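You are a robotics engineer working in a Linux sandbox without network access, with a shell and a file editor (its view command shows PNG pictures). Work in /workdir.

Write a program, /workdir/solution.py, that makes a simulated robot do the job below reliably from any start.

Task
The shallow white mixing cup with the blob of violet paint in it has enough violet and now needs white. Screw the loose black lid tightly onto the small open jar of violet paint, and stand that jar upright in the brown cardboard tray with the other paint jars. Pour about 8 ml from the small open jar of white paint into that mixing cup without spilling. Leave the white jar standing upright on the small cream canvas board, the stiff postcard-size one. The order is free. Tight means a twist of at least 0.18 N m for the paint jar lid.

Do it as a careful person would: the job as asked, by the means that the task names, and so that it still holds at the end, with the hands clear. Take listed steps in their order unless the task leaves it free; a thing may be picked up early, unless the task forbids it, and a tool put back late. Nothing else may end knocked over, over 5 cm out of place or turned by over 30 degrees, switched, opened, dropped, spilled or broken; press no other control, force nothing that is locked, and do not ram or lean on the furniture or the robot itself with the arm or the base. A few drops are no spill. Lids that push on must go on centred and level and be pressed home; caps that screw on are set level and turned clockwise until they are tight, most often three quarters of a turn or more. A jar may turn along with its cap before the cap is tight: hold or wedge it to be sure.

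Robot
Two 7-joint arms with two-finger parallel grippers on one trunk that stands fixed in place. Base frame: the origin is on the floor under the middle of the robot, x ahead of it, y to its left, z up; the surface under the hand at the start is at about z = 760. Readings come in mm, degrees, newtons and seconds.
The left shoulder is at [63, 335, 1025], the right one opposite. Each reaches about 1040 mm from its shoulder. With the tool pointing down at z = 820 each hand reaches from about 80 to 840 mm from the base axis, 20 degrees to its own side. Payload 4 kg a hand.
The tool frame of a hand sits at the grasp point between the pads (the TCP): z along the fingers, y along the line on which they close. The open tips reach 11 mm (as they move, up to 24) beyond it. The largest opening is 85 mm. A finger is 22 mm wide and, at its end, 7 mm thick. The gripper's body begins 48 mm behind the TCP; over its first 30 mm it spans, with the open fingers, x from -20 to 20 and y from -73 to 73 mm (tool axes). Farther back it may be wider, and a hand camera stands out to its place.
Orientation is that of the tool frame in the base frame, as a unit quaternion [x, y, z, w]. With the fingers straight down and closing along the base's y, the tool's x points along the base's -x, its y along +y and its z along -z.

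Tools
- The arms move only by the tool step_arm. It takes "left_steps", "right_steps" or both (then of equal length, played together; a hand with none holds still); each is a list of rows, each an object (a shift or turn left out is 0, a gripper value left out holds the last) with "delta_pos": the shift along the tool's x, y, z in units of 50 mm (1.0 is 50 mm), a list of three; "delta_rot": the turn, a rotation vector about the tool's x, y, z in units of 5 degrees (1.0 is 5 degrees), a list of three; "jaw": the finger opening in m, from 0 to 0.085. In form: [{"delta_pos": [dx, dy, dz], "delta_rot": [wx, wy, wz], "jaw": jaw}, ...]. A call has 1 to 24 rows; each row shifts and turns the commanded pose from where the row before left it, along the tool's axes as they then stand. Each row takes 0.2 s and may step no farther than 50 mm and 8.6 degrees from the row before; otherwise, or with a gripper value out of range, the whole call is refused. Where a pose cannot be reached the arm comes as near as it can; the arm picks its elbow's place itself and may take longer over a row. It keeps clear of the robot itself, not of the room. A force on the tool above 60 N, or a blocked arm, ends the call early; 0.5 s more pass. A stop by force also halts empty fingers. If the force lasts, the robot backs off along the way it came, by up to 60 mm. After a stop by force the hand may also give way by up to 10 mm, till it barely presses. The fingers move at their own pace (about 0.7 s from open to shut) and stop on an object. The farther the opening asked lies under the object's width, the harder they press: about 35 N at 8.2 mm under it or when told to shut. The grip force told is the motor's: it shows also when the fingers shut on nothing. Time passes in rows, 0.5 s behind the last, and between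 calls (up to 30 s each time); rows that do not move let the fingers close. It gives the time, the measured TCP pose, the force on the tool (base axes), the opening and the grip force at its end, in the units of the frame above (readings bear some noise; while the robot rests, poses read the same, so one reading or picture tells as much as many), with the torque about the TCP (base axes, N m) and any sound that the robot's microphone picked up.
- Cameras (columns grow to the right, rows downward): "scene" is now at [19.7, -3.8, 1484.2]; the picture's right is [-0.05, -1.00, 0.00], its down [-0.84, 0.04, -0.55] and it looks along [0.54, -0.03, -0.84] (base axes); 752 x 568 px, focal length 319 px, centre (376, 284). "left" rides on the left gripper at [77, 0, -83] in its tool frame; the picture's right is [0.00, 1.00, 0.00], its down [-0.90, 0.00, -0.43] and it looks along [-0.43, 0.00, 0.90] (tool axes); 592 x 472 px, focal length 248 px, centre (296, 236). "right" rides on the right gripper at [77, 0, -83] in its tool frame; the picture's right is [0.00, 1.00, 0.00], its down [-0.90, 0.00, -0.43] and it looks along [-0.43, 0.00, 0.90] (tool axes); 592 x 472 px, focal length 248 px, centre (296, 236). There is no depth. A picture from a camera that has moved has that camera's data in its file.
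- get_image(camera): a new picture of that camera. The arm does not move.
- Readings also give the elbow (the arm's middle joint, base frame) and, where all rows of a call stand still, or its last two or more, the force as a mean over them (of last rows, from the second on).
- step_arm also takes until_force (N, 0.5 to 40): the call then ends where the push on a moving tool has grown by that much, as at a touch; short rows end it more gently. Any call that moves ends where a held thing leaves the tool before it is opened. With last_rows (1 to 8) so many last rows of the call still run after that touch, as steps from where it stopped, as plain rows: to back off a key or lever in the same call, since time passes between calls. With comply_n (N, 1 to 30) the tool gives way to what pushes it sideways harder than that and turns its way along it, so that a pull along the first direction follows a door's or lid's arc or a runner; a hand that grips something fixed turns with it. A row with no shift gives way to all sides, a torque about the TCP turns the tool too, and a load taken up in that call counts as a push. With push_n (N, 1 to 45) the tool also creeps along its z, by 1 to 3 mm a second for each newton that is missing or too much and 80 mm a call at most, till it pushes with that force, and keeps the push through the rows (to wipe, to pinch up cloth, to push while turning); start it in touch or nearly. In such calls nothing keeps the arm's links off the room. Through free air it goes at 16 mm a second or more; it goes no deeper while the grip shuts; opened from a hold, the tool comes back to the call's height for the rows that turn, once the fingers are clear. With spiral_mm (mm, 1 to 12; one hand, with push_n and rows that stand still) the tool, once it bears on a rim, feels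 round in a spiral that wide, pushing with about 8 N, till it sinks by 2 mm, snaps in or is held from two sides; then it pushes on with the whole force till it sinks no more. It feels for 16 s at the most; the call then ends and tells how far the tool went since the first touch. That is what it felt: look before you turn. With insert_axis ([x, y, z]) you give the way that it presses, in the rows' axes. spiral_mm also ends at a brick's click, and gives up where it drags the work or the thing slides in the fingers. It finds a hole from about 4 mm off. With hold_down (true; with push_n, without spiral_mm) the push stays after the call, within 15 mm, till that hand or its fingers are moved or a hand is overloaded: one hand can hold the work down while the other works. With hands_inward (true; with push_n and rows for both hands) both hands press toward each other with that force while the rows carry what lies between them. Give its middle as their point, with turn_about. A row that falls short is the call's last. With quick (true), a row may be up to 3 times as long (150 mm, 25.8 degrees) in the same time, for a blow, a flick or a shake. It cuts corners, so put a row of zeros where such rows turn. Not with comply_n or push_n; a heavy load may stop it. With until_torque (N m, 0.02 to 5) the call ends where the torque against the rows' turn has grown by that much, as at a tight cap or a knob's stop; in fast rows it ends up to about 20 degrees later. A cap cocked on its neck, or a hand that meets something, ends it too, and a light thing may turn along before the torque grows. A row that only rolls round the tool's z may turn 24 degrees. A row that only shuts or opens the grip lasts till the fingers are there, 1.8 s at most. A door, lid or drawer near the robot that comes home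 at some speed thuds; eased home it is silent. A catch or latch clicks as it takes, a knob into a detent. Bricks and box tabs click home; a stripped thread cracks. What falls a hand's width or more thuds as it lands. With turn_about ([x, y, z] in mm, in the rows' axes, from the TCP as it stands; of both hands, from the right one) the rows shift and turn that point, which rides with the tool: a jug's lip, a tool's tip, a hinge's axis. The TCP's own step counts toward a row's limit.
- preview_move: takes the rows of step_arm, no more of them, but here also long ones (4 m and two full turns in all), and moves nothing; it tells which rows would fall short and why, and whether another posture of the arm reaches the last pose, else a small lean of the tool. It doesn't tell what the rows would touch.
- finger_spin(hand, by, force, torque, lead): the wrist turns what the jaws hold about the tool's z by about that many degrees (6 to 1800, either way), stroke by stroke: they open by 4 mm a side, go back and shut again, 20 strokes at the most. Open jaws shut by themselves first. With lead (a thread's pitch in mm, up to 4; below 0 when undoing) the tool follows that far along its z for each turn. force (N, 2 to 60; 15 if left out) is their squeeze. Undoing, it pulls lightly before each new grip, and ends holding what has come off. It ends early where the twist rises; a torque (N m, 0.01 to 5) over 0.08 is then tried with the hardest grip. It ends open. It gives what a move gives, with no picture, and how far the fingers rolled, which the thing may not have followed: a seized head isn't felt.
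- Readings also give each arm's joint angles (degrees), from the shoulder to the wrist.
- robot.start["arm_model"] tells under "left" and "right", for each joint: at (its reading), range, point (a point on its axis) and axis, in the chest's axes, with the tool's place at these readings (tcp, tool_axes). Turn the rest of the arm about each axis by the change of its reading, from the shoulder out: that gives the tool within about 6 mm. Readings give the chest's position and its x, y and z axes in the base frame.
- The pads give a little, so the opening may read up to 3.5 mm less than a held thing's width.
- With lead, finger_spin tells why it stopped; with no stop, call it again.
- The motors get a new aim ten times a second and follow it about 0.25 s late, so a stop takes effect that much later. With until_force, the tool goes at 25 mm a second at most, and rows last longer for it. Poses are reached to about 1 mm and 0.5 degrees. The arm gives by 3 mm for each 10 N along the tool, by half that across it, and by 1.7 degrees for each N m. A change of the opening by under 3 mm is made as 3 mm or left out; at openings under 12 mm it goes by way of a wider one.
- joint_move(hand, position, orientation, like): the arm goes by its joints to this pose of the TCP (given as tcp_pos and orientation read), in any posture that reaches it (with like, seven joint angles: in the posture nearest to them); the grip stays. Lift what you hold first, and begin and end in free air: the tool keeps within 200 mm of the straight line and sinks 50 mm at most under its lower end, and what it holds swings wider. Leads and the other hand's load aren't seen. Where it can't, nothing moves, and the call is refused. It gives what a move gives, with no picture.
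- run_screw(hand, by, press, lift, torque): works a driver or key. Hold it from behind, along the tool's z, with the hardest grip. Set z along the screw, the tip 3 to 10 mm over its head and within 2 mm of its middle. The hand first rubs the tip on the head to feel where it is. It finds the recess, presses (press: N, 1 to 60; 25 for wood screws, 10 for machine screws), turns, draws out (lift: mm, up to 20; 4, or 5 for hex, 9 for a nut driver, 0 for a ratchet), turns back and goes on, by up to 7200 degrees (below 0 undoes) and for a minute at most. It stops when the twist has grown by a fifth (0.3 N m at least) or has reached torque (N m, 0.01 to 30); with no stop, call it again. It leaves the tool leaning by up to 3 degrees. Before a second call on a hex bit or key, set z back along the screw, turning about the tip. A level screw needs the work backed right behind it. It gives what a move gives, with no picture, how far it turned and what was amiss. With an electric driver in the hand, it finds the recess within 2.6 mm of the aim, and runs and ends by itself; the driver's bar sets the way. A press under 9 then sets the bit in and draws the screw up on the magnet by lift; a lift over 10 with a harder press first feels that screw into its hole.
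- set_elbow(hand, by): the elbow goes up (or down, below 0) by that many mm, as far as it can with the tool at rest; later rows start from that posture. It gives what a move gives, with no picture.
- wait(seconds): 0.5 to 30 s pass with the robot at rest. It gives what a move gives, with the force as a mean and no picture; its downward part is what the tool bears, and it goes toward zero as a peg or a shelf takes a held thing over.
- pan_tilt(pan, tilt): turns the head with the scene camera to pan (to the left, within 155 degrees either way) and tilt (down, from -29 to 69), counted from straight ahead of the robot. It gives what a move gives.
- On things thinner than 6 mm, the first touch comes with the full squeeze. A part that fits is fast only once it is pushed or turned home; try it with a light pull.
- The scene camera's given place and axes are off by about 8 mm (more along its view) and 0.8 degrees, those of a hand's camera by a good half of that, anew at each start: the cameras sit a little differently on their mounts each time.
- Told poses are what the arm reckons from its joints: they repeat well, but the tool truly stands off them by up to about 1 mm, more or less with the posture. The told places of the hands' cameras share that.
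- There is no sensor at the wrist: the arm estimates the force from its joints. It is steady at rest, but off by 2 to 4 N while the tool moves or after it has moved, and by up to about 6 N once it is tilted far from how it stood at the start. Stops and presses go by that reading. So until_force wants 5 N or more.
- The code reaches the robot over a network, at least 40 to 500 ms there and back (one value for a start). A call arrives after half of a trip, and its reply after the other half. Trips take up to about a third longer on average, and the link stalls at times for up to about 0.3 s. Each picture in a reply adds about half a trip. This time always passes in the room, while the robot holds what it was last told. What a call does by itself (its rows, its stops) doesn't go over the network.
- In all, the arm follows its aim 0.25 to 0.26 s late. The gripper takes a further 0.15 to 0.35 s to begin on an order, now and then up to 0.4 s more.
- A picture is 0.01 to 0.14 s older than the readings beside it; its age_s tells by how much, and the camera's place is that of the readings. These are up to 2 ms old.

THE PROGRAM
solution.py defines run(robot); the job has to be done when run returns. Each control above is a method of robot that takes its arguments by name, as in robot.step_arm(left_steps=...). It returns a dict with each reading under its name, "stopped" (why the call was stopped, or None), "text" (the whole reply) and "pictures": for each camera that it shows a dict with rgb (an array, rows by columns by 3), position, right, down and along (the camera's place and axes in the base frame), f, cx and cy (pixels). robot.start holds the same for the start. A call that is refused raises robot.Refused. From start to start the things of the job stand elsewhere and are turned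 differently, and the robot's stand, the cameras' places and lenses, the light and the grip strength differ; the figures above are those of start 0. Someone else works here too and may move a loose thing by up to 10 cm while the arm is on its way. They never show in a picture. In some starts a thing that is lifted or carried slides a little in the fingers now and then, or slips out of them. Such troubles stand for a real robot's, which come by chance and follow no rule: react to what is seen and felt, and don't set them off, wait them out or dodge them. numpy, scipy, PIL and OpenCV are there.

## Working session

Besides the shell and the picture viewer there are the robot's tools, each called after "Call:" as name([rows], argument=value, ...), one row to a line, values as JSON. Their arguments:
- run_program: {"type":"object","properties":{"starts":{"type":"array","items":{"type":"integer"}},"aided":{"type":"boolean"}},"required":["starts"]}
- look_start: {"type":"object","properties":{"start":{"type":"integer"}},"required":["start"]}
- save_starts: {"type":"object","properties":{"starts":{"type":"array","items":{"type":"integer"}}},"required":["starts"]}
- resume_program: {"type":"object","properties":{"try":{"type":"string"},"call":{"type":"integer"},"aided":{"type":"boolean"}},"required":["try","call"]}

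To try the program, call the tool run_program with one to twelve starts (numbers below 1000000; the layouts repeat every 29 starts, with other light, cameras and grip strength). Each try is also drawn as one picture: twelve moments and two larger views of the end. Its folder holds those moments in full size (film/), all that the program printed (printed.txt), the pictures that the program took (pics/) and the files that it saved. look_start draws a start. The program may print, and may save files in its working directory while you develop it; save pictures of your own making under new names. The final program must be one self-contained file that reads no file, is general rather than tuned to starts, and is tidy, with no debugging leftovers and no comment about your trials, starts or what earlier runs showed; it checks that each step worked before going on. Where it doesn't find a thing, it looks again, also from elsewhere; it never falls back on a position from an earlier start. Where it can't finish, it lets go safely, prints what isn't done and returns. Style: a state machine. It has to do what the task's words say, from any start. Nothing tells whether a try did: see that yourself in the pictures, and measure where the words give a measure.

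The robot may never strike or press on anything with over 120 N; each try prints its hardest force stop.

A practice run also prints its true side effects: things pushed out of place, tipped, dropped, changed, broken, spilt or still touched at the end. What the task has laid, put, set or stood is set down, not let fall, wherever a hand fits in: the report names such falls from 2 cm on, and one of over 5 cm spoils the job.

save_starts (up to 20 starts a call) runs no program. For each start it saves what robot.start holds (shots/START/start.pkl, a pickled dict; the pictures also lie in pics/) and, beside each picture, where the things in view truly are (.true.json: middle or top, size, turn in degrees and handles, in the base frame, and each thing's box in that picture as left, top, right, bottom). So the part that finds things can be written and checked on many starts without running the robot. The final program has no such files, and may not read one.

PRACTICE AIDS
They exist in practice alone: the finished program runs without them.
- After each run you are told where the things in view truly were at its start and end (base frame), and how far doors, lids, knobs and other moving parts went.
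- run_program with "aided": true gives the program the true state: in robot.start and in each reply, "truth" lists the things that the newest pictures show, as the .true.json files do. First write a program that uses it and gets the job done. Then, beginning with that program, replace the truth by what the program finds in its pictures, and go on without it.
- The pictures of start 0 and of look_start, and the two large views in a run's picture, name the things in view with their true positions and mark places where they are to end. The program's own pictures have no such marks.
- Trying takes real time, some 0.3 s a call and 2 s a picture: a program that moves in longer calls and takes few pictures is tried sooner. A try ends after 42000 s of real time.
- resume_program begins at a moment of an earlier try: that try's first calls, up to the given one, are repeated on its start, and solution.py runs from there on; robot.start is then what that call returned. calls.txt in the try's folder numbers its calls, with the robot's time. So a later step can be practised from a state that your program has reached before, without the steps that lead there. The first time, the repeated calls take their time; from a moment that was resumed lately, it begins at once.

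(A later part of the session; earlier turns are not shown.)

Call:
run_program(starts=[81,82,86,95,80,72,61,67,58,71,60,76], aided=true)

```text
start 81: the program ran to its end; ended at 475 s after 211 calls; force stops 0; side effects: none; picture: runs/016_start81/film.png
truly, at the start (base frame, mm): violet paint jar middle [725.0, -63.0, 779.0], turned -94.0 degrees; paint tray top [850.0, 64.0, 761.0], turned -89.0 degrees; white paint jar middle [394.0, -20.0, 779.0], turned 57.0 degrees; mixing cup middle [366.0, 111.0, 775.0], turned 108.0 degrees; postcard-size canvas board middle [350.0, -288.0, 762.0], turned -170.0 degrees; bottle cap middle [570.0, 200.0, 766.0], turned -90.0 degrees; paint jar lid middle [650.0, 190.0, 765.0], turned -90.0 degrees; grass painting middle [611.0, -1.0, 760.0], its own corners [[537.0, 103.0, 760.0], [540.0, -108.0, 760.0], [688.0, -105.0, 760.0], [687.0, 105.0, 760.0]], 100% lying open; blank drawing sheet middle [595.0, 385.0, 760.0], its own corners [[514.0, 484.0, 760.0], [529.0, 275.0, 760.0], [676.0, 285.0, 760.0], [662.0, 495.0, 760.0]], 100% lying open; paint jar lid middle [821.0, 138.0, 796.0], turned -81.0 degrees; paint jar lid middle [822.0, 88.0, 796.0], turned -103.0 degrees; green paint jar middle [821.0, 138.0, 781.0], turned -81.0 degrees; spare mixing cup middle [610.0, -305.0, 775.0], turned -50.0 degrees; red paint jar middle [822.0, 88.0, 781.0], turned -103.0 degrees; paint jar lid middle [824.0, 38.0, 796.0], turned -69.0 degrees; small bottle cap middle [828.0, 221.0, 769.0], turned -10.0 degrees
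truly, at the end (base frame, mm): violet paint jar middle [870.0, 0.0, 781.0], turned -139.0 degrees; paint tray top [850.0, 64.0, 761.0], turned -89.0 degrees; white paint jar middle [351.0, -288.0, 783.0], turned 37.0 degrees; mixing cup middle [366.0, 111.0, 775.0], turned 108.0 degrees; postcard-size canvas board middle [350.0, -288.0, 762.0], turned -170.0 degrees; wide flat paintbrush middle [410.0, -476.0, 764.0], turned -90.0 degrees; spare paint drawer middle [453.0, -380.0, 656.0], slid to 0.0 (shut 0.0, open 320.0); spare mixing cup middle [610.0, -305.0, 775.0], turned -50.0 degrees; round paintbrush middle [622.0, -400.0, 771.0], turned 0.0 degrees; fine liner brush middle [620.0, -440.0, 770.0], turned 0.0 degrees; sponge middle [580.0, -560.0, 776.0]; blank drawing sheet middle [595.0, 385.0, 760.0], its own corners [[514.0, 484.0, 760.0], [529.0, 275.0, 760.0], [676.0, 285.0, 760.0], [662.0, 495.0, 760.0]], 100% lying open; brush rest middle [675.0, -420.0, 770.0], turned -90.0 degrees; pen drawer middle [454.0, 380.0, 656.0], slid to 0.0 (shut 0.0, open 320.0); pen cap middle [675.0, 593.0, 766.0], turned 5.0 degrees; sketch pen middle [670.0, 646.0, 765.0], turned 5.0 degrees
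truly, parts that move: spare paint drawer slides from 0 (shut) to 320 (open) mm: 0 at the start, 0 to 0 on the way, 0 at the end; pen drawer slides from 0 (shut) to 320 (open) mm: 0 at the start, 0 to 0 on the way, 0 at the end
The job is done.

start 82: the program ran to its end; ended at 382 s after 190 calls; force stops 0; side effects: none; picture: runs/016_start82/film.png
truly, at the start (base frame, mm): violet paint jar middle [522.0, -82.0, 779.0], turned -93.0 degrees; paint tray top [874.0, 13.0, 761.0], turned -122.0 degrees; white paint jar middle [265.0, 83.0, 779.0], turned 47.0 degrees; mixing cup middle [405.0, 24.0, 775.0], turned -90.0 degrees; postcard-size canvas board middle [361.0, -125.0, 762.0], turned 95.0 degrees; spare mixing cup middle [610.0, -305.0, 775.0], turned -50.0 degrees; bottle cap middle [570.0, 200.0, 766.0], turned -90.0 degrees; grass painting middle [611.0, -1.0, 760.0], its own corners [[537.0, 103.0, 760.0], [540.0, -108.0, 760.0], [688.0, -105.0, 760.0], [687.0, 105.0, 760.0]], 100% lying open; paint jar lid middle [650.0, 190.0, 765.0], turned -90.0 degrees; round paintbrush middle [622.0, -400.0, 771.0], turned 0.0 degrees; wide flat paintbrush middle [410.0, -476.0, 764.0], turned -90.0 degrees; blank drawing sheet middle [595.0, 385.0, 760.0], its own corners [[514.0, 484.0, 760.0], [529.0, 275.0, 760.0], [676.0, 285.0, 760.0], [662.0, 495.0, 760.0]], 100% lying open; water jar middle [770.0, -255.0, 804.0], turned -90.0 degrees; fine liner brush middle [620.0, -440.0, 770.0], turned 0.0 degrees
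truly, at the end (base frame, mm): violet paint jar middle [854.0, -61.0, 781.0], turned -118.0 degrees; white paint jar middle [364.0, -126.0, 783.0], turned 46.0 degrees; mixing cup middle [405.0, 24.0, 775.0], turned -90.0 degrees; postcard-size canvas board middle [361.0, -125.0, 762.0], turned 95.0 degrees; grass painting middle [611.0, -1.0, 760.0], its own corners [[537.0, 102.0, 760.0], [541.0, -108.0, 760.0], [689.0, -104.0, 760.0], [687.0, 105.0, 760.0]], 100% lying open; blank drawing sheet middle [595.0, 385.0, 760.0], its own corners [[514.0, 484.0, 760.0], [529.0, 275.0, 760.0], [676.0, 285.0, 760.0], [662.0, 495.0, 760.0]], 100% lying open; wide flat paintbrush middle [410.0, -476.0, 764.0], turned -90.0 degrees; spare paint drawer middle [453.0, -380.0, 656.0], slid to 0.0 (shut 0.0, open 320.0); round paintbrush middle [622.0, -400.0, 771.0], turned 0.0 degrees; pen drawer middle [454.0, 380.0, 656.0], slid to 0.0 (shut 0.0, open 320.0); fine liner brush middle [620.0, -440.0, 770.0], turned 0.0 degrees; pen cap middle [675.0, 593.0, 766.0], turned 5.0 degrees; sketch pen middle [670.0, 646.0, 765.0], turned 5.0 degrees; water jar middle [770.0, -255.0, 804.0], turned -90.0 degrees; bottle cap middle [570.0, 200.0, 766.0], turned -90.0 degrees
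truly, parts that move: spare paint drawer slides from 0 (shut) to 320 (open) mm: 0 at the start, 0 to 0 on the way, 0 at the end; pen drawer slides from 0 (shut) to 320 (open) mm: 0 at the start, 0 to 0 on the way, 0 at the end
The job is done.

start 86: the program ran to its end; ended at 446 s after 200 calls; force stops 0; side effects: none; picture: runs/016_start86/film.png
truly, at the start (base frame, mm): violet paint jar middle [554.0, -61.0, 779.0], turned 43.0 degrees; paint tray top [831.0, 34.0, 761.0], turned 113.0 degrees; white paint jar middle [508.0, 282.0, 779.0], turned 96.0 degrees; mixing cup middle [336.0, 128.0, 775.0], turned 128.0 degrees; postcard-size canvas board middle [308.0, -294.0, 762.0], turned -89.0 degrees; spare mixing cup middle [610.0, -255.0, 775.0], turned -50.0 degrees; grass painting middle [611.0, 49.0, 760.0], its own corners [[537.0, 153.0, 760.0], [540.0, -58.0, 760.0], [688.0, -55.0, 760.0], [687.0, 155.0, 760.0]], 100% lying open; water jar middle [770.0, -205.0, 804.0], turned -90.0 degrees; round paintbrush middle [622.0, -350.0, 771.0], turned 0.0 degrees; bottle cap middle [570.0, 250.0, 766.0], turned -90.0 degrees; paint jar lid middle [816.0, 0.0, 796.0], turned 91.0 degrees; fine liner brush middle [620.0, -390.0, 770.0], turned 0.0 degrees; paint jar lid middle [835.0, -46.0, 796.0], turned 125.0 degrees; brush rest middle [675.0, -370.0, 770.0], turned -90.0 degrees; pink paint jar middle [816.0, 0.0, 781.0], turned 91.0 degrees; black paint jar middle [835.0, -46.0, 781.0], turned 125.0 degrees
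truly, at the end (base frame, mm): violet paint jar middle [795.0, 70.0, 781.0], turned 35.0 degrees; paint tray top [831.0, 34.0, 761.0], turned 113.0 degrees; white paint jar middle [310.0, -291.0, 783.0], turned 75.0 degrees; mixing cup middle [336.0, 128.0, 775.0], turned 128.0 degrees; postcard-size canvas board middle [308.0, -294.0, 762.0], turned -89.0 degrees; wide flat paintbrush middle [410.0, -426.0, 764.0], turned -90.0 degrees; sponge middle [580.0, -510.0, 776.0]; spare paint drawer middle [453.0, -330.0, 656.0], slid to 0.0 (shut 0.0, open 320.0); round paintbrush middle [622.0, -350.0, 771.0], turned 0.0 degrees; fine liner brush middle [620.0, -390.0, 770.0], turned 0.0 degrees; brush rest middle [675.0, -370.0, 770.0], turned -90.0 degrees
truly, parts that move: spare paint drawer slides from 0 (shut) to 320 (open) mm: 0 at the start, 0 to 0 on the way, 0 at the end; pen drawer slides from 0 (shut) to 320 (open) mm: 0 at the start, 0 to 0 on the way, 0 at the end
The job is done.

start 95: the program ran to its end; ended at 399 s after 211 calls; force stops 0; side effects: none; picture: runs/016_start95/film.png
truly, at the start (base frame, mm): violet paint jar middle [612.0, -227.0, 779.0], turned -90.0 degrees; paint tray top [713.0, -79.0, 761.0], turned 90.0 degrees; white paint jar middle [409.0, 173.0, 779.0], turned -42.0 degrees; mixing cup middle [435.0, 28.0, 775.0], turned -97.0 degrees; postcard-size canvas board middle [356.0, -327.0, 762.0], turned -102.0 degrees; spare mixing cup middle [560.0, -355.0, 775.0], turned -50.0 degrees; round paintbrush middle [572.0, -450.0, 771.0], turned 0.0 degrees; paint jar lid middle [686.0, -154.0, 796.0], turned 102.0 degrees; bottle cap middle [520.0, 150.0, 766.0], turned -90.0 degrees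; water jar middle [720.0, -305.0, 804.0], turned -90.0 degrees; fine liner brush middle [570.0, -490.0, 770.0], turned 0.0 degrees; black paint jar middle [686.0, -154.0, 781.0], turned 102.0 degrees; paint jar lid middle [686.0, -104.0, 796.0], turned 68.0 degrees; brush rest middle [625.0, -470.0, 770.0], turned -90.0 degrees; grass painting middle [561.0, -51.0, 760.0], its own corners [[487.0, 53.0, 760.0], [490.0, -158.0, 760.0], [638.0, -155.0, 760.0], [637.0, 55.0, 760.0]], 100% lying open; paint jar lid middle [600.0, 140.0, 765.0], turned -90.0 degrees
truly, at the end (base frame, mm): violet paint jar middle [697.0, -24.0, 781.0], turned -112.0 degrees; paint tray top [713.0, -79.0, 761.0], turned 90.0 degrees; white paint jar middle [357.0, -326.0, 783.0], turned -70.0 degrees; mixing cup middle [435.0, 28.0, 775.0], turned -97.0 degrees; postcard-size canvas board middle [356.0, -327.0, 762.0], turned -102.0 degrees; spare mixing cup middle [560.0, -355.0, 775.0], turned -50.0 degrees; wide flat paintbrush middle [360.0, -526.0, 764.0], turned -90.0 degrees; round paintbrush middle [572.0, -450.0, 771.0], turned 0.0 degrees; sponge middle [530.0, -610.0, 776.0]; fine liner brush middle [570.0, -490.0, 770.0], turned 0.0 degrees; grass painting middle [561.0, -51.0, 760.0], its own corners [[487.0, 53.0, 760.0], [490.0, -158.0, 760.0], [638.0, -155.0, 760.0], [637.0, 55.0, 760.0]], 100% lying open; brush rest middle [625.0, -470.0, 770.0], turned -90.0 degrees; paint jar lid middle [686.0, -154.0, 796.0], turned 102.0 degrees; water jar middle [720.0, -305.0, 804.0], turned -90.0 degrees; black paint jar middle [686.0, -154.0, 781.0], turned 102.0 degrees; paint jar lid middle [686.0, -104.0, 796.0], turned 68.0 degrees
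truly, parts that move: desk fan vanes turns from 0 (shut) to 180 (open) degrees: 0 at the start, 0 to 0 on the way, 0 at the end
The job is done.

start 80: the program ran to its end; ended at 515 s after 210 calls; force stops 0; side effects: none; picture: runs/016_start80/film.png
truly, at the start (base frame, mm): violet paint jar middle [645.0, 69.0, 779.0], turned 21.0 degrees; paint tray top [925.0, -2.0, 761.0], turned -160.0 degrees; white paint jar middle [434.0, 188.0, 779.0], turned 65.0 degrees; mixing cup middle [504.0, -34.0, 775.0], turned 19.0 degrees; postcard-size canvas board middle [737.0, -220.0, 762.0], turned 171.0 degrees; bottle cap middle [670.0, 150.0, 766.0], turned -90.0 degrees; paint jar lid middle [750.0, 140.0, 765.0], turned -90.0 degrees; blank drawing sheet middle [695.0, 335.0, 760.0], its own corners [[614.0, 434.0, 760.0], [629.0, 225.0, 760.0], [776.0, 235.0, 760.0], [762.0, 445.0, 760.0]], 100% lying open
truly, at the end (base frame, mm): violet paint jar middle [899.0, -30.0, 781.0], turned 11.0 degrees; paint tray top [925.0, -2.0, 761.0], turned -160.0 degrees; white paint jar middle [736.0, -221.0, 783.0], turned 6.0 degrees; mixing cup middle [504.0, -34.0, 775.0], turned 19.0 degrees; postcard-size canvas board middle [737.0, -220.0, 762.0], turned 171.0 degrees; grass painting middle [711.0, -51.0, 760.0], its own corners [[636.0, 52.0, 760.0], [641.0, -159.0, 760.0], [789.0, -154.0, 760.0], [786.0, 55.0, 760.0]], 100% lying open; spare mixing cup middle [710.0, -355.0, 775.0], turned -50.0 degrees; water jar middle [870.0, -305.0, 804.0], turned -90.0 degrees; paint jar lid middle [845.0, -2.0, 796.0], turned -165.0 degrees; blue paint jar middle [845.0, -2.0, 781.0], turned -165.0 degrees; paint jar lid middle [899.0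, -30.0, 796.0], turned -15.0 degrees; water bottle cap middle [1000.0, -220.0, 867.0], turned -90.0 degrees; round paintbrush middle [722.0, -450.0, 771.0], turned 0.0 degrees; paint jar lid middle [892.0, 15.0, 796.0], turned -140.0 degrees; yellow paint jar middle [892.0, 15.0, 781.0], turned -140.0 degrees; small water bottle middle [1000.0, -220.0, 816.0], turned -90.0 degrees
truly, parts that move: spare paint drawer slides from 0 (shut) to 320 (open) mm: 0 at the start, 0 to 0 on the way, 0 at the end; pen drawer slides from 0 (shut) to 320 (open) mm: 0 at the start, 0 to 0 on the way, 0 at the end
The job is done.

start 72: the program ran to its end; ended at 447 s after 199 calls; force stops 0; side effects: none; picture: runs/016_start72/film.png
truly, at the start (base frame, mm): violet paint jar middle [494.0, 83.0, 779.0], turned -120.0 degrees; white paint jar middle [461.0, -65.0, 779.0], turned -36.0 degrees; mixing cup middle [271.0, 143.0, 775.0], turned -176.0 degrees; postcard-size canvas board middle [342.0, -167.0, 762.0], turned 21.0 degrees; bottle cap middle [520.0, 200.0, 766.0], turned -90.0 degrees; paint jar lid middle [600.0, 190.0, 765.0], turned -90.0 degrees; spare mixing cup middle [560.0, -305.0, 775.0], turned -50.0 degrees; blank drawing sheet middle [545.0, 385.0, 760.0], its own corners [[464.0, 485.0, 760.0], [479.0, 275.0, 760.0], [626.0, 285.0, 760.0], [611.0, 495.0, 760.0]], 100% lying open; water jar middle [720.0, -255.0, 804.0], turned -90.0 degrees; grass painting middle [561.0, 0.0, 760.0], its own corners [[487.0, 103.0, 760.0], [490.0, -108.0, 760.0], [638.0, -104.0, 760.0], [637.0, 105.0, 760.0]], 100% lying open; round paintbrush middle [572.0, -400.0, 771.0], turned 0.0 degrees; fine liner brush middle [571.0,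 -440.0, 770.0], turned 0.0 degrees; brush rest middle [625.0, -420.0, 770.0], turned -90.0 degrees; water bottle cap middle [850.0, -170.0, 867.0], turned -90.0 degrees; wide bottle cap middle [778.0, 268.0, 768.0], turned -50.0 degrees; small bottle cap middle [778.0, 221.0, 769.0], turned -10.0 degrees
truly, at the end (base frame, mm): violet paint jar middle [855.0, -76.0, 781.0], turned -171.0 degrees; white paint jar middle [351.0, -96.0, 783.0], turned -45.0 degrees; mixing cup middle [271.0, 143.0, 775.0], turned -176.0 degrees; postcard-size canvas board middle [350.0, -91.0, 762.0], turned 19.0 degrees; wide flat paintbrush middle [360.0, -476.0, 764.0], turned -90.0 degrees; grass painting middle [560.0, -2.0, 760.0], its own corners [[489.0, 103.0, 760.0], [486.0, -107.0, 760.0], [634.0, -108.0, 760.0], [638.0, 102.0, 760.0]], 100% lying open; sponge middle [530.0, -560.0, 776.0]; fine liner brush middle [571.0, -440.0, 770.0], turned 0.0 degrees; round paintbrush middle [572.0, -400.0, 771.0], turned 0.0 degrees; bottle cap middle [520.0, 200.0, 766.0], turned -90.0 degrees; spare mixing cup middle [560.0, -305.0, 775.0], turned -50.0 degrees; brush rest middle [625.0, -420.0, 770.0], turned -90.0 degrees; water jar middle [720.0, -255.0, 804.0], turned -90.0 degrees
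truly, parts that move: desk fan vanes turns from 0 (shut) to 180 (open) degrees: 0 at the start, 0 to 0 on the way, 0 at the end
The job is done.

start 61: the program ran to its end; ended at 452 s after 204 calls; force stops 0; side effects: none; picture: runs/016_start61/film.png
truly, at the start (base frame, mm): violet paint jar middle [545.0, -82.0, 779.0], turned -94.0 degrees; paint tray top [848.0, 46.0, 761.0], turned -76.0 degrees; white paint jar middle [252.0, 295.0, 779.0], turned -12.0 degrees; mixing cup middle [286.0, -118.0, 775.0], turned -105.0 degrees; postcard-size canvas board middle [389.0, 85.0, 762.0], turned -110.0 degrees; grass painting middle [611.0, 50.0, 760.0], its own corners [[537.0, 153.0, 760.0], [540.0, -58.0, 760.0], [688.0, -54.0, 760.0], [687.0, 155.0, 760.0]], 100% lying open; bottle cap middle [570.0, 250.0, 766.0], turned -90.0 degrees; spare mixing cup middle [610.0, -255.0, 775.0], turned -50.0 degrees; blank drawing sheet middle [595.0, 435.0, 760.0], its own corners [[514.0, 535.0, 760.0], [529.0, 325.0, 760.0], [676.0, 335.0, 760.0], [661.0, 545.0, 760.0]], 100% lying open; paint jar lid middle [650.0, 240.0, 765.0], turned -90.0 degrees; water jar middle [770.0, -205.0, 804.0], turned -90.0 degrees; round paintbrush middle [622.0, -350.0, 771.0], turned 0.0 degrees; fine liner brush middle [621.0, -390.0, 770.0], turned 0.0 degrees; wide flat paintbrush middle [410.0, -426.0, 764.0], turned -90.0 degrees; pen drawer middle [454.0, 430.0, 656.0], slid to 0.0 (shut 0.0, open 320.0); paint jar lid middle [828.0, 15.0, 796.0], turned -56.0 degrees
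truly, at the end (base frame, mm): violet paint jar middle [887.0, -14.0, 781.0], turned -154.0 degrees; paint tray top [848.0, 46.0, 761.0], turned -76.0 degrees; white paint jar middle [391.0, 84.0, 783.0], turned -18.0 degrees; mixing cup middle [286.0, -118.0, 775.0], turned -105.0 degrees; postcard-size canvas board middle [389.0, 85.0, 762.0], turned -110.0 degrees; grass painting middle [611.0, 50.0, 760.0], its own corners [[537.0, 153.0, 760.0], [540.0, -58.0, 760.0], [688.0, -54.0, 760.0], [687.0, 155.0, 760.0]], 100% lying open; bottle cap middle [570.0, 250.0, 766.0], turned -90.0 degrees; blank drawing sheet middle [595.0, 435.0, 760.0], its own corners [[514.0, 535.0, 760.0], [529.0, 325.0, 760.0], [676.0, 335.0, 760.0], [661.0, 545.0, 760.0]], 100% lying open; pen drawer middle [454.0, 430.0, 656.0], slid to 0.0 (shut 0.0, open 320.0); spare mixing cup middle [610.0, -255.0, 775.0], turned -50.0 degrees; pen cap middle [675.0, 643.0, 766.0], turned 5.0 degrees; paint jar lid middle [803.0, 112.0, 796.0], turned -68.0 degrees; paint jar lid middle [816.0, 63.0, 796.0], turned -90.0 degrees; green paint jar middle [803.0, 112.0, 781.0], turned -68.0 degrees; red paint jar middle [816.0, 63.0, 781.0], turned -90.0 degrees; sketch pen middle [670.0, 696.0, 765.0], turned 5.0 degrees
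truly, parts that move: pen drawer slides from 0 (shut) to 320 (open) mm: 0 at the start, 0 to 0 on the way, 0 at the end; spare paint drawer slides from 0 (shut) to 320 (open) mm: 0 at the start, 0 to 0 on the way, 0 at the end
The job is done.

start 67: the program ran to its end; ended at 651 s after 275 calls; force stops 0; side effects: none; picture: runs/016_start67/film.png
truly, at the start (base frame, mm): violet paint jar middle [709.0, -163.0, 779.0], turned -28.0 degrees; paint tray top [929.0, 55.0, 761.0], turned -21.0 degrees; white paint jar middle [367.0, 274.0, 779.0], turned -30.0 degrees; mixing cup middle [300.0, 84.0, 775.0], turned 103.0 degrees; postcard-size canvas board middle [422.0, -231.0, 762.0], turned 133.0 degrees; wide flat paintbrush middle [410.0, -476.0, 764.0], turned -90.0 degrees; bottle cap middle [570.0, 200.0, 766.0], turned -90.0 degrees; paint jar lid middle [650.0, 190.0, 765.0], turned -90.0 degrees; sponge middle [580.0, -560.0, 776.0]; grass painting middle [611.0, -1.0, 760.0], its own corners [[537.0, 103.0, 760.0], [540.0, -108.0, 760.0], [688.0, -105.0, 760.0], [687.0, 105.0, 760.0]], 100% lying open; blank drawing sheet middle [595.0, 385.0, 760.0], its own corners [[514.0, 484.0, 760.0], [529.0, 275.0, 760.0], [676.0, 285.0, 760.0], [662.0, 495.0, 760.0]], 100% lying open; fine liner brush middle [620.0, -440.0, 770.0], turned 0.0 degrees
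truly, at the end (base frame, mm): violet paint jar middle [957.0, 65.0, 781.0], turned -42.0 degrees; paint tray top [929.0, 55.0, 761.0], turned -21.0 degrees; white paint jar middle [424.0, -228.0, 783.0], turned -52.0 degrees; mixing cup middle [300.0, 84.0, 775.0], turned 103.0 degrees; postcard-size canvas board middle [422.0, -231.0, 762.0], turned 133.0 degrees; spare mixing cup middle [610.0, -305.0, 775.0], turned -50.0 degrees; wide flat paintbrush middle [410.0, -476.0, 764.0], turned -90.0 degrees; grass painting middle [611.0, -1.0, 760.0], its own corners [[537.0, 103.0, 760.0], [540.0, -108.0, 760.0], [688.0, -105.0, 760.0], [687.0, 105.0, 760.0]], 100% lying open; round paintbrush middle [622.0, -400.0, 771.0], turned 0.0 degrees; sponge middle [580.0, -560.0, 776.0]; fine liner brush middle [620.0, -440.0, 770.0], turned 0.0 degrees; spare paint drawer middle [453.0, -380.0, 656.0], slid to 0.0 (shut 0.0, open 320.0); water jar middle [770.0, -255.0, 804.0], turned -90.0 degrees; brush rest middle [675.0, -420.0, 770.0], turned -90.0 degrees; bottle cap middle [570.0, 200.0, 766.0], turned -90.0 degrees
truly, parts that move: spare paint drawer slides from 0 (shut) to 320 (open) mm: 0 at the start, 0 to 0 on the way, 0 at the end; pen drawer slides from 0 (shut) to 320 (open) mm: 0 at the start, 0 to 0 on the way, 0 at the end
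Setback: the lid slipped out of the left hand.
The job is done.

start 58: the program ran to its end; ended at 483 s after 231 calls; force stops 0; side effects: none; picture: runs/016_start58/film.png
truly, at the start (base frame, mm): violet paint jar middle [644.0, -135.0, 779.0], turned 71.0 degrees; paint tray top [829.0, 162.0, 761.0], turned -7.0 degrees; white paint jar middle [263.0, 264.0, 779.0], turned 4.0 degrees; mixing cup middle [269.0, 165.0, 775.0], turned 144.0 degrees; postcard-size canvas board middle [264.0, -59.0, 762.0], turned -98.0 degrees; spare mixing cup middle [560.0, -255.0, 775.0], turned -50.0 degrees; blank drawing sheet middle [545.0, 435.0, 760.0], its own corners [[464.0, 534.0, 760.0], [479.0, 325.0, 760.0], [626.0, 335.0, 760.0], [612.0, 545.0, 760.0]], 100% lying open; grass painting middle [561.0, 49.0, 760.0], its own corners [[487.0, 153.0, 760.0], [490.0, -58.0, 760.0], [638.0, -55.0, 760.0], [637.0, 155.0, 760.0]], 100% lying open; desk fan vanes middle [793.0, 587.0, 1025.0], turned to 0.0 degrees (shut 0.0, open 180.0); bottle cap middle [520.0, 250.0, 766.0], turned -90.0 degrees; paint jar lid middle [600.0, 240.0, 765.0], turned -90.0 degrees; water jar middle [720.0, -205.0, 804.0], turned -90.0 degrees; round paintbrush middle [572.0, -350.0, 771.0], turned 0.0 degrees; fine liner brush middle [570.0, -390.0, 770.0], turned 0.0 degrees; pen cap middle [625.0, 643.0, 766.0], turned 5.0 degrees; brush rest middle [625.0, -370.0, 770.0], turned -90.0 degrees
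truly, at the end (base frame, mm): violet paint jar middle [873.0, 178.0, 781.0], turned 102.0 degrees; paint tray top [829.0, 162.0, 761.0], turned -7.0 degrees; white paint jar middle [265.0, -58.0, 783.0], turned 14.0 degrees; mixing cup middle [250.0, 113.0, 775.0], turned 144.0 degrees; postcard-size canvas board middle [264.0, -59.0, 762.0], turned -98.0 degrees; wide flat paintbrush middle [360.0, -426.0, 764.0], turned -90.0 degrees; sponge middle [530.0, -510.0, 776.0]; grass painting middle [561.0, 49.0, 760.0], its own corners [[487.0, 153.0, 760.0], [490.0, -58.0, 760.0], [638.0, -55.0, 760.0], [637.0, 155.0, 760.0]], 100% lying open; fine liner brush middle [570.0, -390.0, 770.0], turned 0.0 degrees; round paintbrush middle [572.0, -350.0, 771.0], turned 0.0 degrees; brush rest middle [625.0, -370.0, 770.0], turned -90.0 degrees; bottle cap middle [520.0, 250.0, 766.0], turned -90.0 degrees; spare mixing cup middle [560.0, -255.0, 775.0], turned -50.0 degrees
truly, parts that move: desk fan vanes turns from 0 (shut) to 180 (open) degrees: 0 at the start, 0 to 0 on the way, 0 at the end
The job is done.

start 71: the program ran to its end; ended at 829 s after 338 calls; force stops 0; side effects: none; picture: runs/016_start71/film.png
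truly, at the start (base frame, mm): violet paint jar middle [497.0, 95.0, 779.0], turned 152.0 degrees; paint tray top [819.0, 33.0, 761.0], turned -15.0 degrees; white paint jar middle [363.0, 304.0, 779.0], turned -1.0 degrees; mixing cup middle [320.0, 201.0, 775.0], turned -177.0 degrees; postcard-size canvas board middle [250.0, -24.0, 762.0], turned -6.0 degrees; grass painting middle [561.0, 0.0, 760.0], its own corners [[487.0, 103.0, 760.0], [490.0, -108.0, 760.0], [638.0, -104.0, 760.0], [637.0, 105.0, 760.0]], 100% lying open; blank drawing sheet middle [545.0, 385.0, 760.0], its own corners [[464.0, 485.0, 760.0], [479.0, 275.0, 760.0], [626.0, 285.0, 760.0], [611.0, 495.0, 760.0]], 100% lying open; bottle cap middle [520.0, 200.0, 766.0], turned -90.0 degrees; paint jar lid middle [600.0, 190.0, 765.0], turned -90.0 degrees; desk fan vanes middle [793.0, 538.0, 1025.0], turned to 0.0 degrees (shut 0.0, open 180.0); spare mixing cup middle [560.0, -305.0, 775.0], turned -50.0 degrees; paint jar lid middle [740.0, 26.0, 796.0], turned -7.0 degrees; green paint jar middle [740.0, 26.0, 781.0], turned -7.0 degrees; pen cap middle [625.0, 593.0, 766.0], turned 5.0 degrees
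truly, at the end (base frame, mm): violet paint jar middle [890.0, 34.0, 781.0], turned -171.0 degrees; paint tray top [819.0, 33.0, 761.0], turned -15.0 degrees; white paint jar middle [253.0, -23.0, 783.0], turned -11.0 degrees; mixing cup middle [320.0, 201.0, 775.0], turned -177.0 degrees; postcard-size canvas board middle [250.0, -24.0, 762.0], turned -6.0 degrees; wide flat paintbrush middle [360.0, -476.0, 764.0], turned -90.0 degrees; sponge middle [530.0, -560.0, 776.0]; grass painting middle [550.0, 4.0, 760.0], its own corners [[485.0, 113.0, 760.0], [472.0, -98.0, 760.0], [620.0, -105.0, 760.0], [634.0, 104.0, 760.0]], 100% lying open; fine liner brush middle [571.0, -440.0, 770.0], turned 0.0 degrees; round paintbrush middle [572.0, -400.0, 771.0], turned 0.0 degrees; bottle cap middle [520.0, 200.0, 766.0], turned -90.0 degrees; brush rest middle [625.0, -420.0, 770.0], turned -90.0 degrees; spare mixing cup middle [560.0, -305.0, 775.0], turned -50.0 degrees
truly, parts that move: desk fan vanes turns from 0 (shut) to 180 (open) degrees: 0 at the start, 0 to 0 on the way, 0 at the end
Setback: the lid does not go over the jar's neck.
Setback: the capped violet jar slipped out of the left hand.
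The job is done.

start 60: the program ran to its end; ended at 404 s after 193 calls; force stops 0; side effects: none; picture: runs/016_start60/film.png
truly, at the start (base frame, mm): violet paint jar middle [453.0, 170.0, 779.0], turned 96.0 degrees; paint tray top [847.0, -37.0, 761.0], turned -7.0 degrees; white paint jar middle [222.0, 227.0, 779.0], turned 114.0 degrees; mixing cup middle [351.0, -42.0, 775.0], turned 77.0 degrees; postcard-size canvas board middle [263.0, -174.0, 762.0], turned -18.0 degrees; grass painting middle [561.0, -1.0, 760.0], its own corners [[487.0, 103.0, 760.0], [490.0, -108.0, 760.0], [638.0, -105.0, 760.0], [637.0, 105.0, 760.0]], 100% lying open; spare mixing cup middle [560.0, -305.0, 775.0], turned -50.0 degrees; bottle cap middle [520.0, 200.0, 766.0], turned -90.0 degrees; water jar middle [720.0, -255.0, 804.0], turned -90.0 degrees; paint jar lid middle [600.0, 190.0, 765.0], turned -90.0 degrees; paint jar lid middle [769.0, -56.0, 796.0], turned 1.0 degrees; round paintbrush middle [572.0, -400.0, 771.0], turned 0.0 degrees; blank drawing sheet middle [545.0, 385.0, 760.0], its own corners [[464.0, 484.0, 760.0], [479.0, 275.0, 760.0], [626.0, 285.0, 760.0], [612.0, 495.0, 760.0]], 100% lying open; green paint jar middle [769.0, -55.0, 781.0], turned 1.0 degrees; paint jar lid middle [776.0, -2.0, 796.0], turned 5.0 degrees; fine liner brush middle [570.0, -440.0, 770.0], turned 0.0 degrees
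truly, at the end (base frame, mm): violet paint jar middle [914.0, -29.0, 781.0], turned 132.0 degrees; paint tray top [847.0, -37.0, 761.0], turned -7.0 degrees; white paint jar middle [264.0, -173.0, 783.0], turned 125.0 degrees; mixing cup middle [351.0, -42.0, 775.0], turned 77.0 degrees; postcard-size canvas board middle [263.0, -174.0, 762.0], turned -18.0 degrees; spare mixing cup middle [560.0, -305.0, 775.0], turned -50.0 degrees; blank drawing sheet middle [545.0, 385.0, 760.0], its own corners [[464.0, 484.0, 760.0], [479.0, 275.0, 760.0], [626.0, 285.0, 760.0], [612.0, 495.0, 760.0]], 100% lying open; wide flat paintbrush middle [360.0, -476.0, 764.0], turned -90.0 degrees; pen cap middle [625.0, 593.0, 766.0], turned 5.0 degrees; grass painting middle [561.0, -1.0, 760.0], its own corners [[487.0, 103.0, 760.0], [490.0, -108.0, 760.0], [638.0, -105.0, 760.0], [637.0, 105.0, 760.0]], 100% lying open; sketch pen middle [620.0, 646.0, 765.0], turned 5.0 degrees; desk fan vanes middle [793.0, 537.0, 1025.0], turned to 0.0 degrees (shut 0.0, open 180.0); bottle cap middle [520.0, 200.0, 766.0], turned -90.0 degrees; brush rest middle [625.0, -420.0, 770.0], turned -90.0 degrees; water jar middle [720.0, -255.0, 804.0], turned -90.0 degrees
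truly, parts that move: desk fan vanes turns from 0 (shut) to 180 (open) degrees: 0 at the start, 0 to 0 on the way, 0 at the end
The job is done.

start 76: the program ran to its end; ended at 441 s after 192 calls; force stops 0; side effects: none; picture: runs/016_start76/film.png
truly, at the start (base frame, mm): violet paint jar middle [523.0, 101.0, 779.0], turned 94.0 degrees; paint tray top [860.0, 14.0, 761.0], turned 74.0 degrees; white paint jar middle [405.0, 186.0, 779.0], turned -1.0 degrees; mixing cup middle [367.0, -38.0, 775.0], turned -169.0 degrees; postcard-size canvas board middle [416.0, -198.0, 762.0], turned -15.0 degrees; bottle cap middle [570.0, 150.0, 766.0], turned -90.0 degrees; paint jar lid middle [650.0, 140.0, 765.0], turned -90.0 degrees; blank drawing sheet middle [595.0, 335.0, 760.0], its own corners [[514.0, 434.0, 760.0], [529.0, 225.0, 760.0], [676.0, 235.0, 760.0], [662.0, 445.0, 760.0]], 100% lying open; grass painting middle [611.0, -51.0, 760.0], its own corners [[537.0, 53.0, 760.0], [540.0, -158.0, 760.0], [688.0, -155.0, 760.0], [687.0, 55.0, 760.0]], 100% lying open; pen drawer middle [454.0, 330.0, 656.0], slid to 0.0 (shut 0.0, open 320.0); wide bottle cap middle [828.0, 218.0, 768.0], turned -50.0 degrees; small bottle cap middle [828.0, 171.0, 769.0], turned -10.0 degrees; bottle cap middle [828.0, 265.0, 768.0], turned -90.0 degrees; spare mixing cup middle [610.0, -355.0, 775.0], turned -50.0 degrees; cap tub middle [850.0, 220.0, 775.0], turned -90.0 degrees; desk fan vanes middle [843.0, 487.0, 1025.0], turned to 0.0 degrees (shut 0.0, open 180.0)
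truly, at the end (base frame, mm): white paint jar middle [418.0, -197.0, 783.0], turned -16.0 degrees; mixing cup middle [367.0, -38.0, 775.0], turned -169.0 degrees; postcard-size canvas board middle [416.0, -198.0, 762.0], turned -15.0 degrees; wide flat paintbrush middle [410.0, -526.0, 764.0], turned -90.0 degrees; grass painting middle [611.0, -51.0, 760.0], its own corners [[537.0, 53.0, 760.0], [540.0, -158.0, 760.0], [688.0, -155.0, 760.0], [687.0, 55.0, 760.0]], 100% lying open; spare mixing cup middle [610.0, -355.0, 775.0], turned -50.0 degrees; sponge middle [580.0, -610.0, 776.0]; fine liner brush middle [620.0, -490.0, 770.0], turned 0.0 degrees; round paintbrush middle [622.0, -450.0, 771.0], turned 0.0 degrees; bottle cap middle [570.0, 150.0, 766.0], turned -90.0 degrees; spare paint drawer middle [453.0, -430.0, 656.0], slid to 0.0 (shut 0.0, open 320.0); water jar middle [770.0, -305.0, 804.0], turned -90.0 degrees; brush rest middle [675.0, -470.0, 770.0], turned -90.0 degrees
truly, parts that move: pen drawer slides from 0 (shut) to 320 (open) mm: 0 at the start, 0 to 0 on the way, 0 at the end; desk fan vanes turns from 0 (shut) to 180 (open) degrees: 0 at the start, 0 to 0 on the way, 0 at the end; spare paint drawer slides from 0 (shut) to 320 (open) mm: 0 at the start, 0 to 0 on the way, 0 at the end
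The job is done.
```

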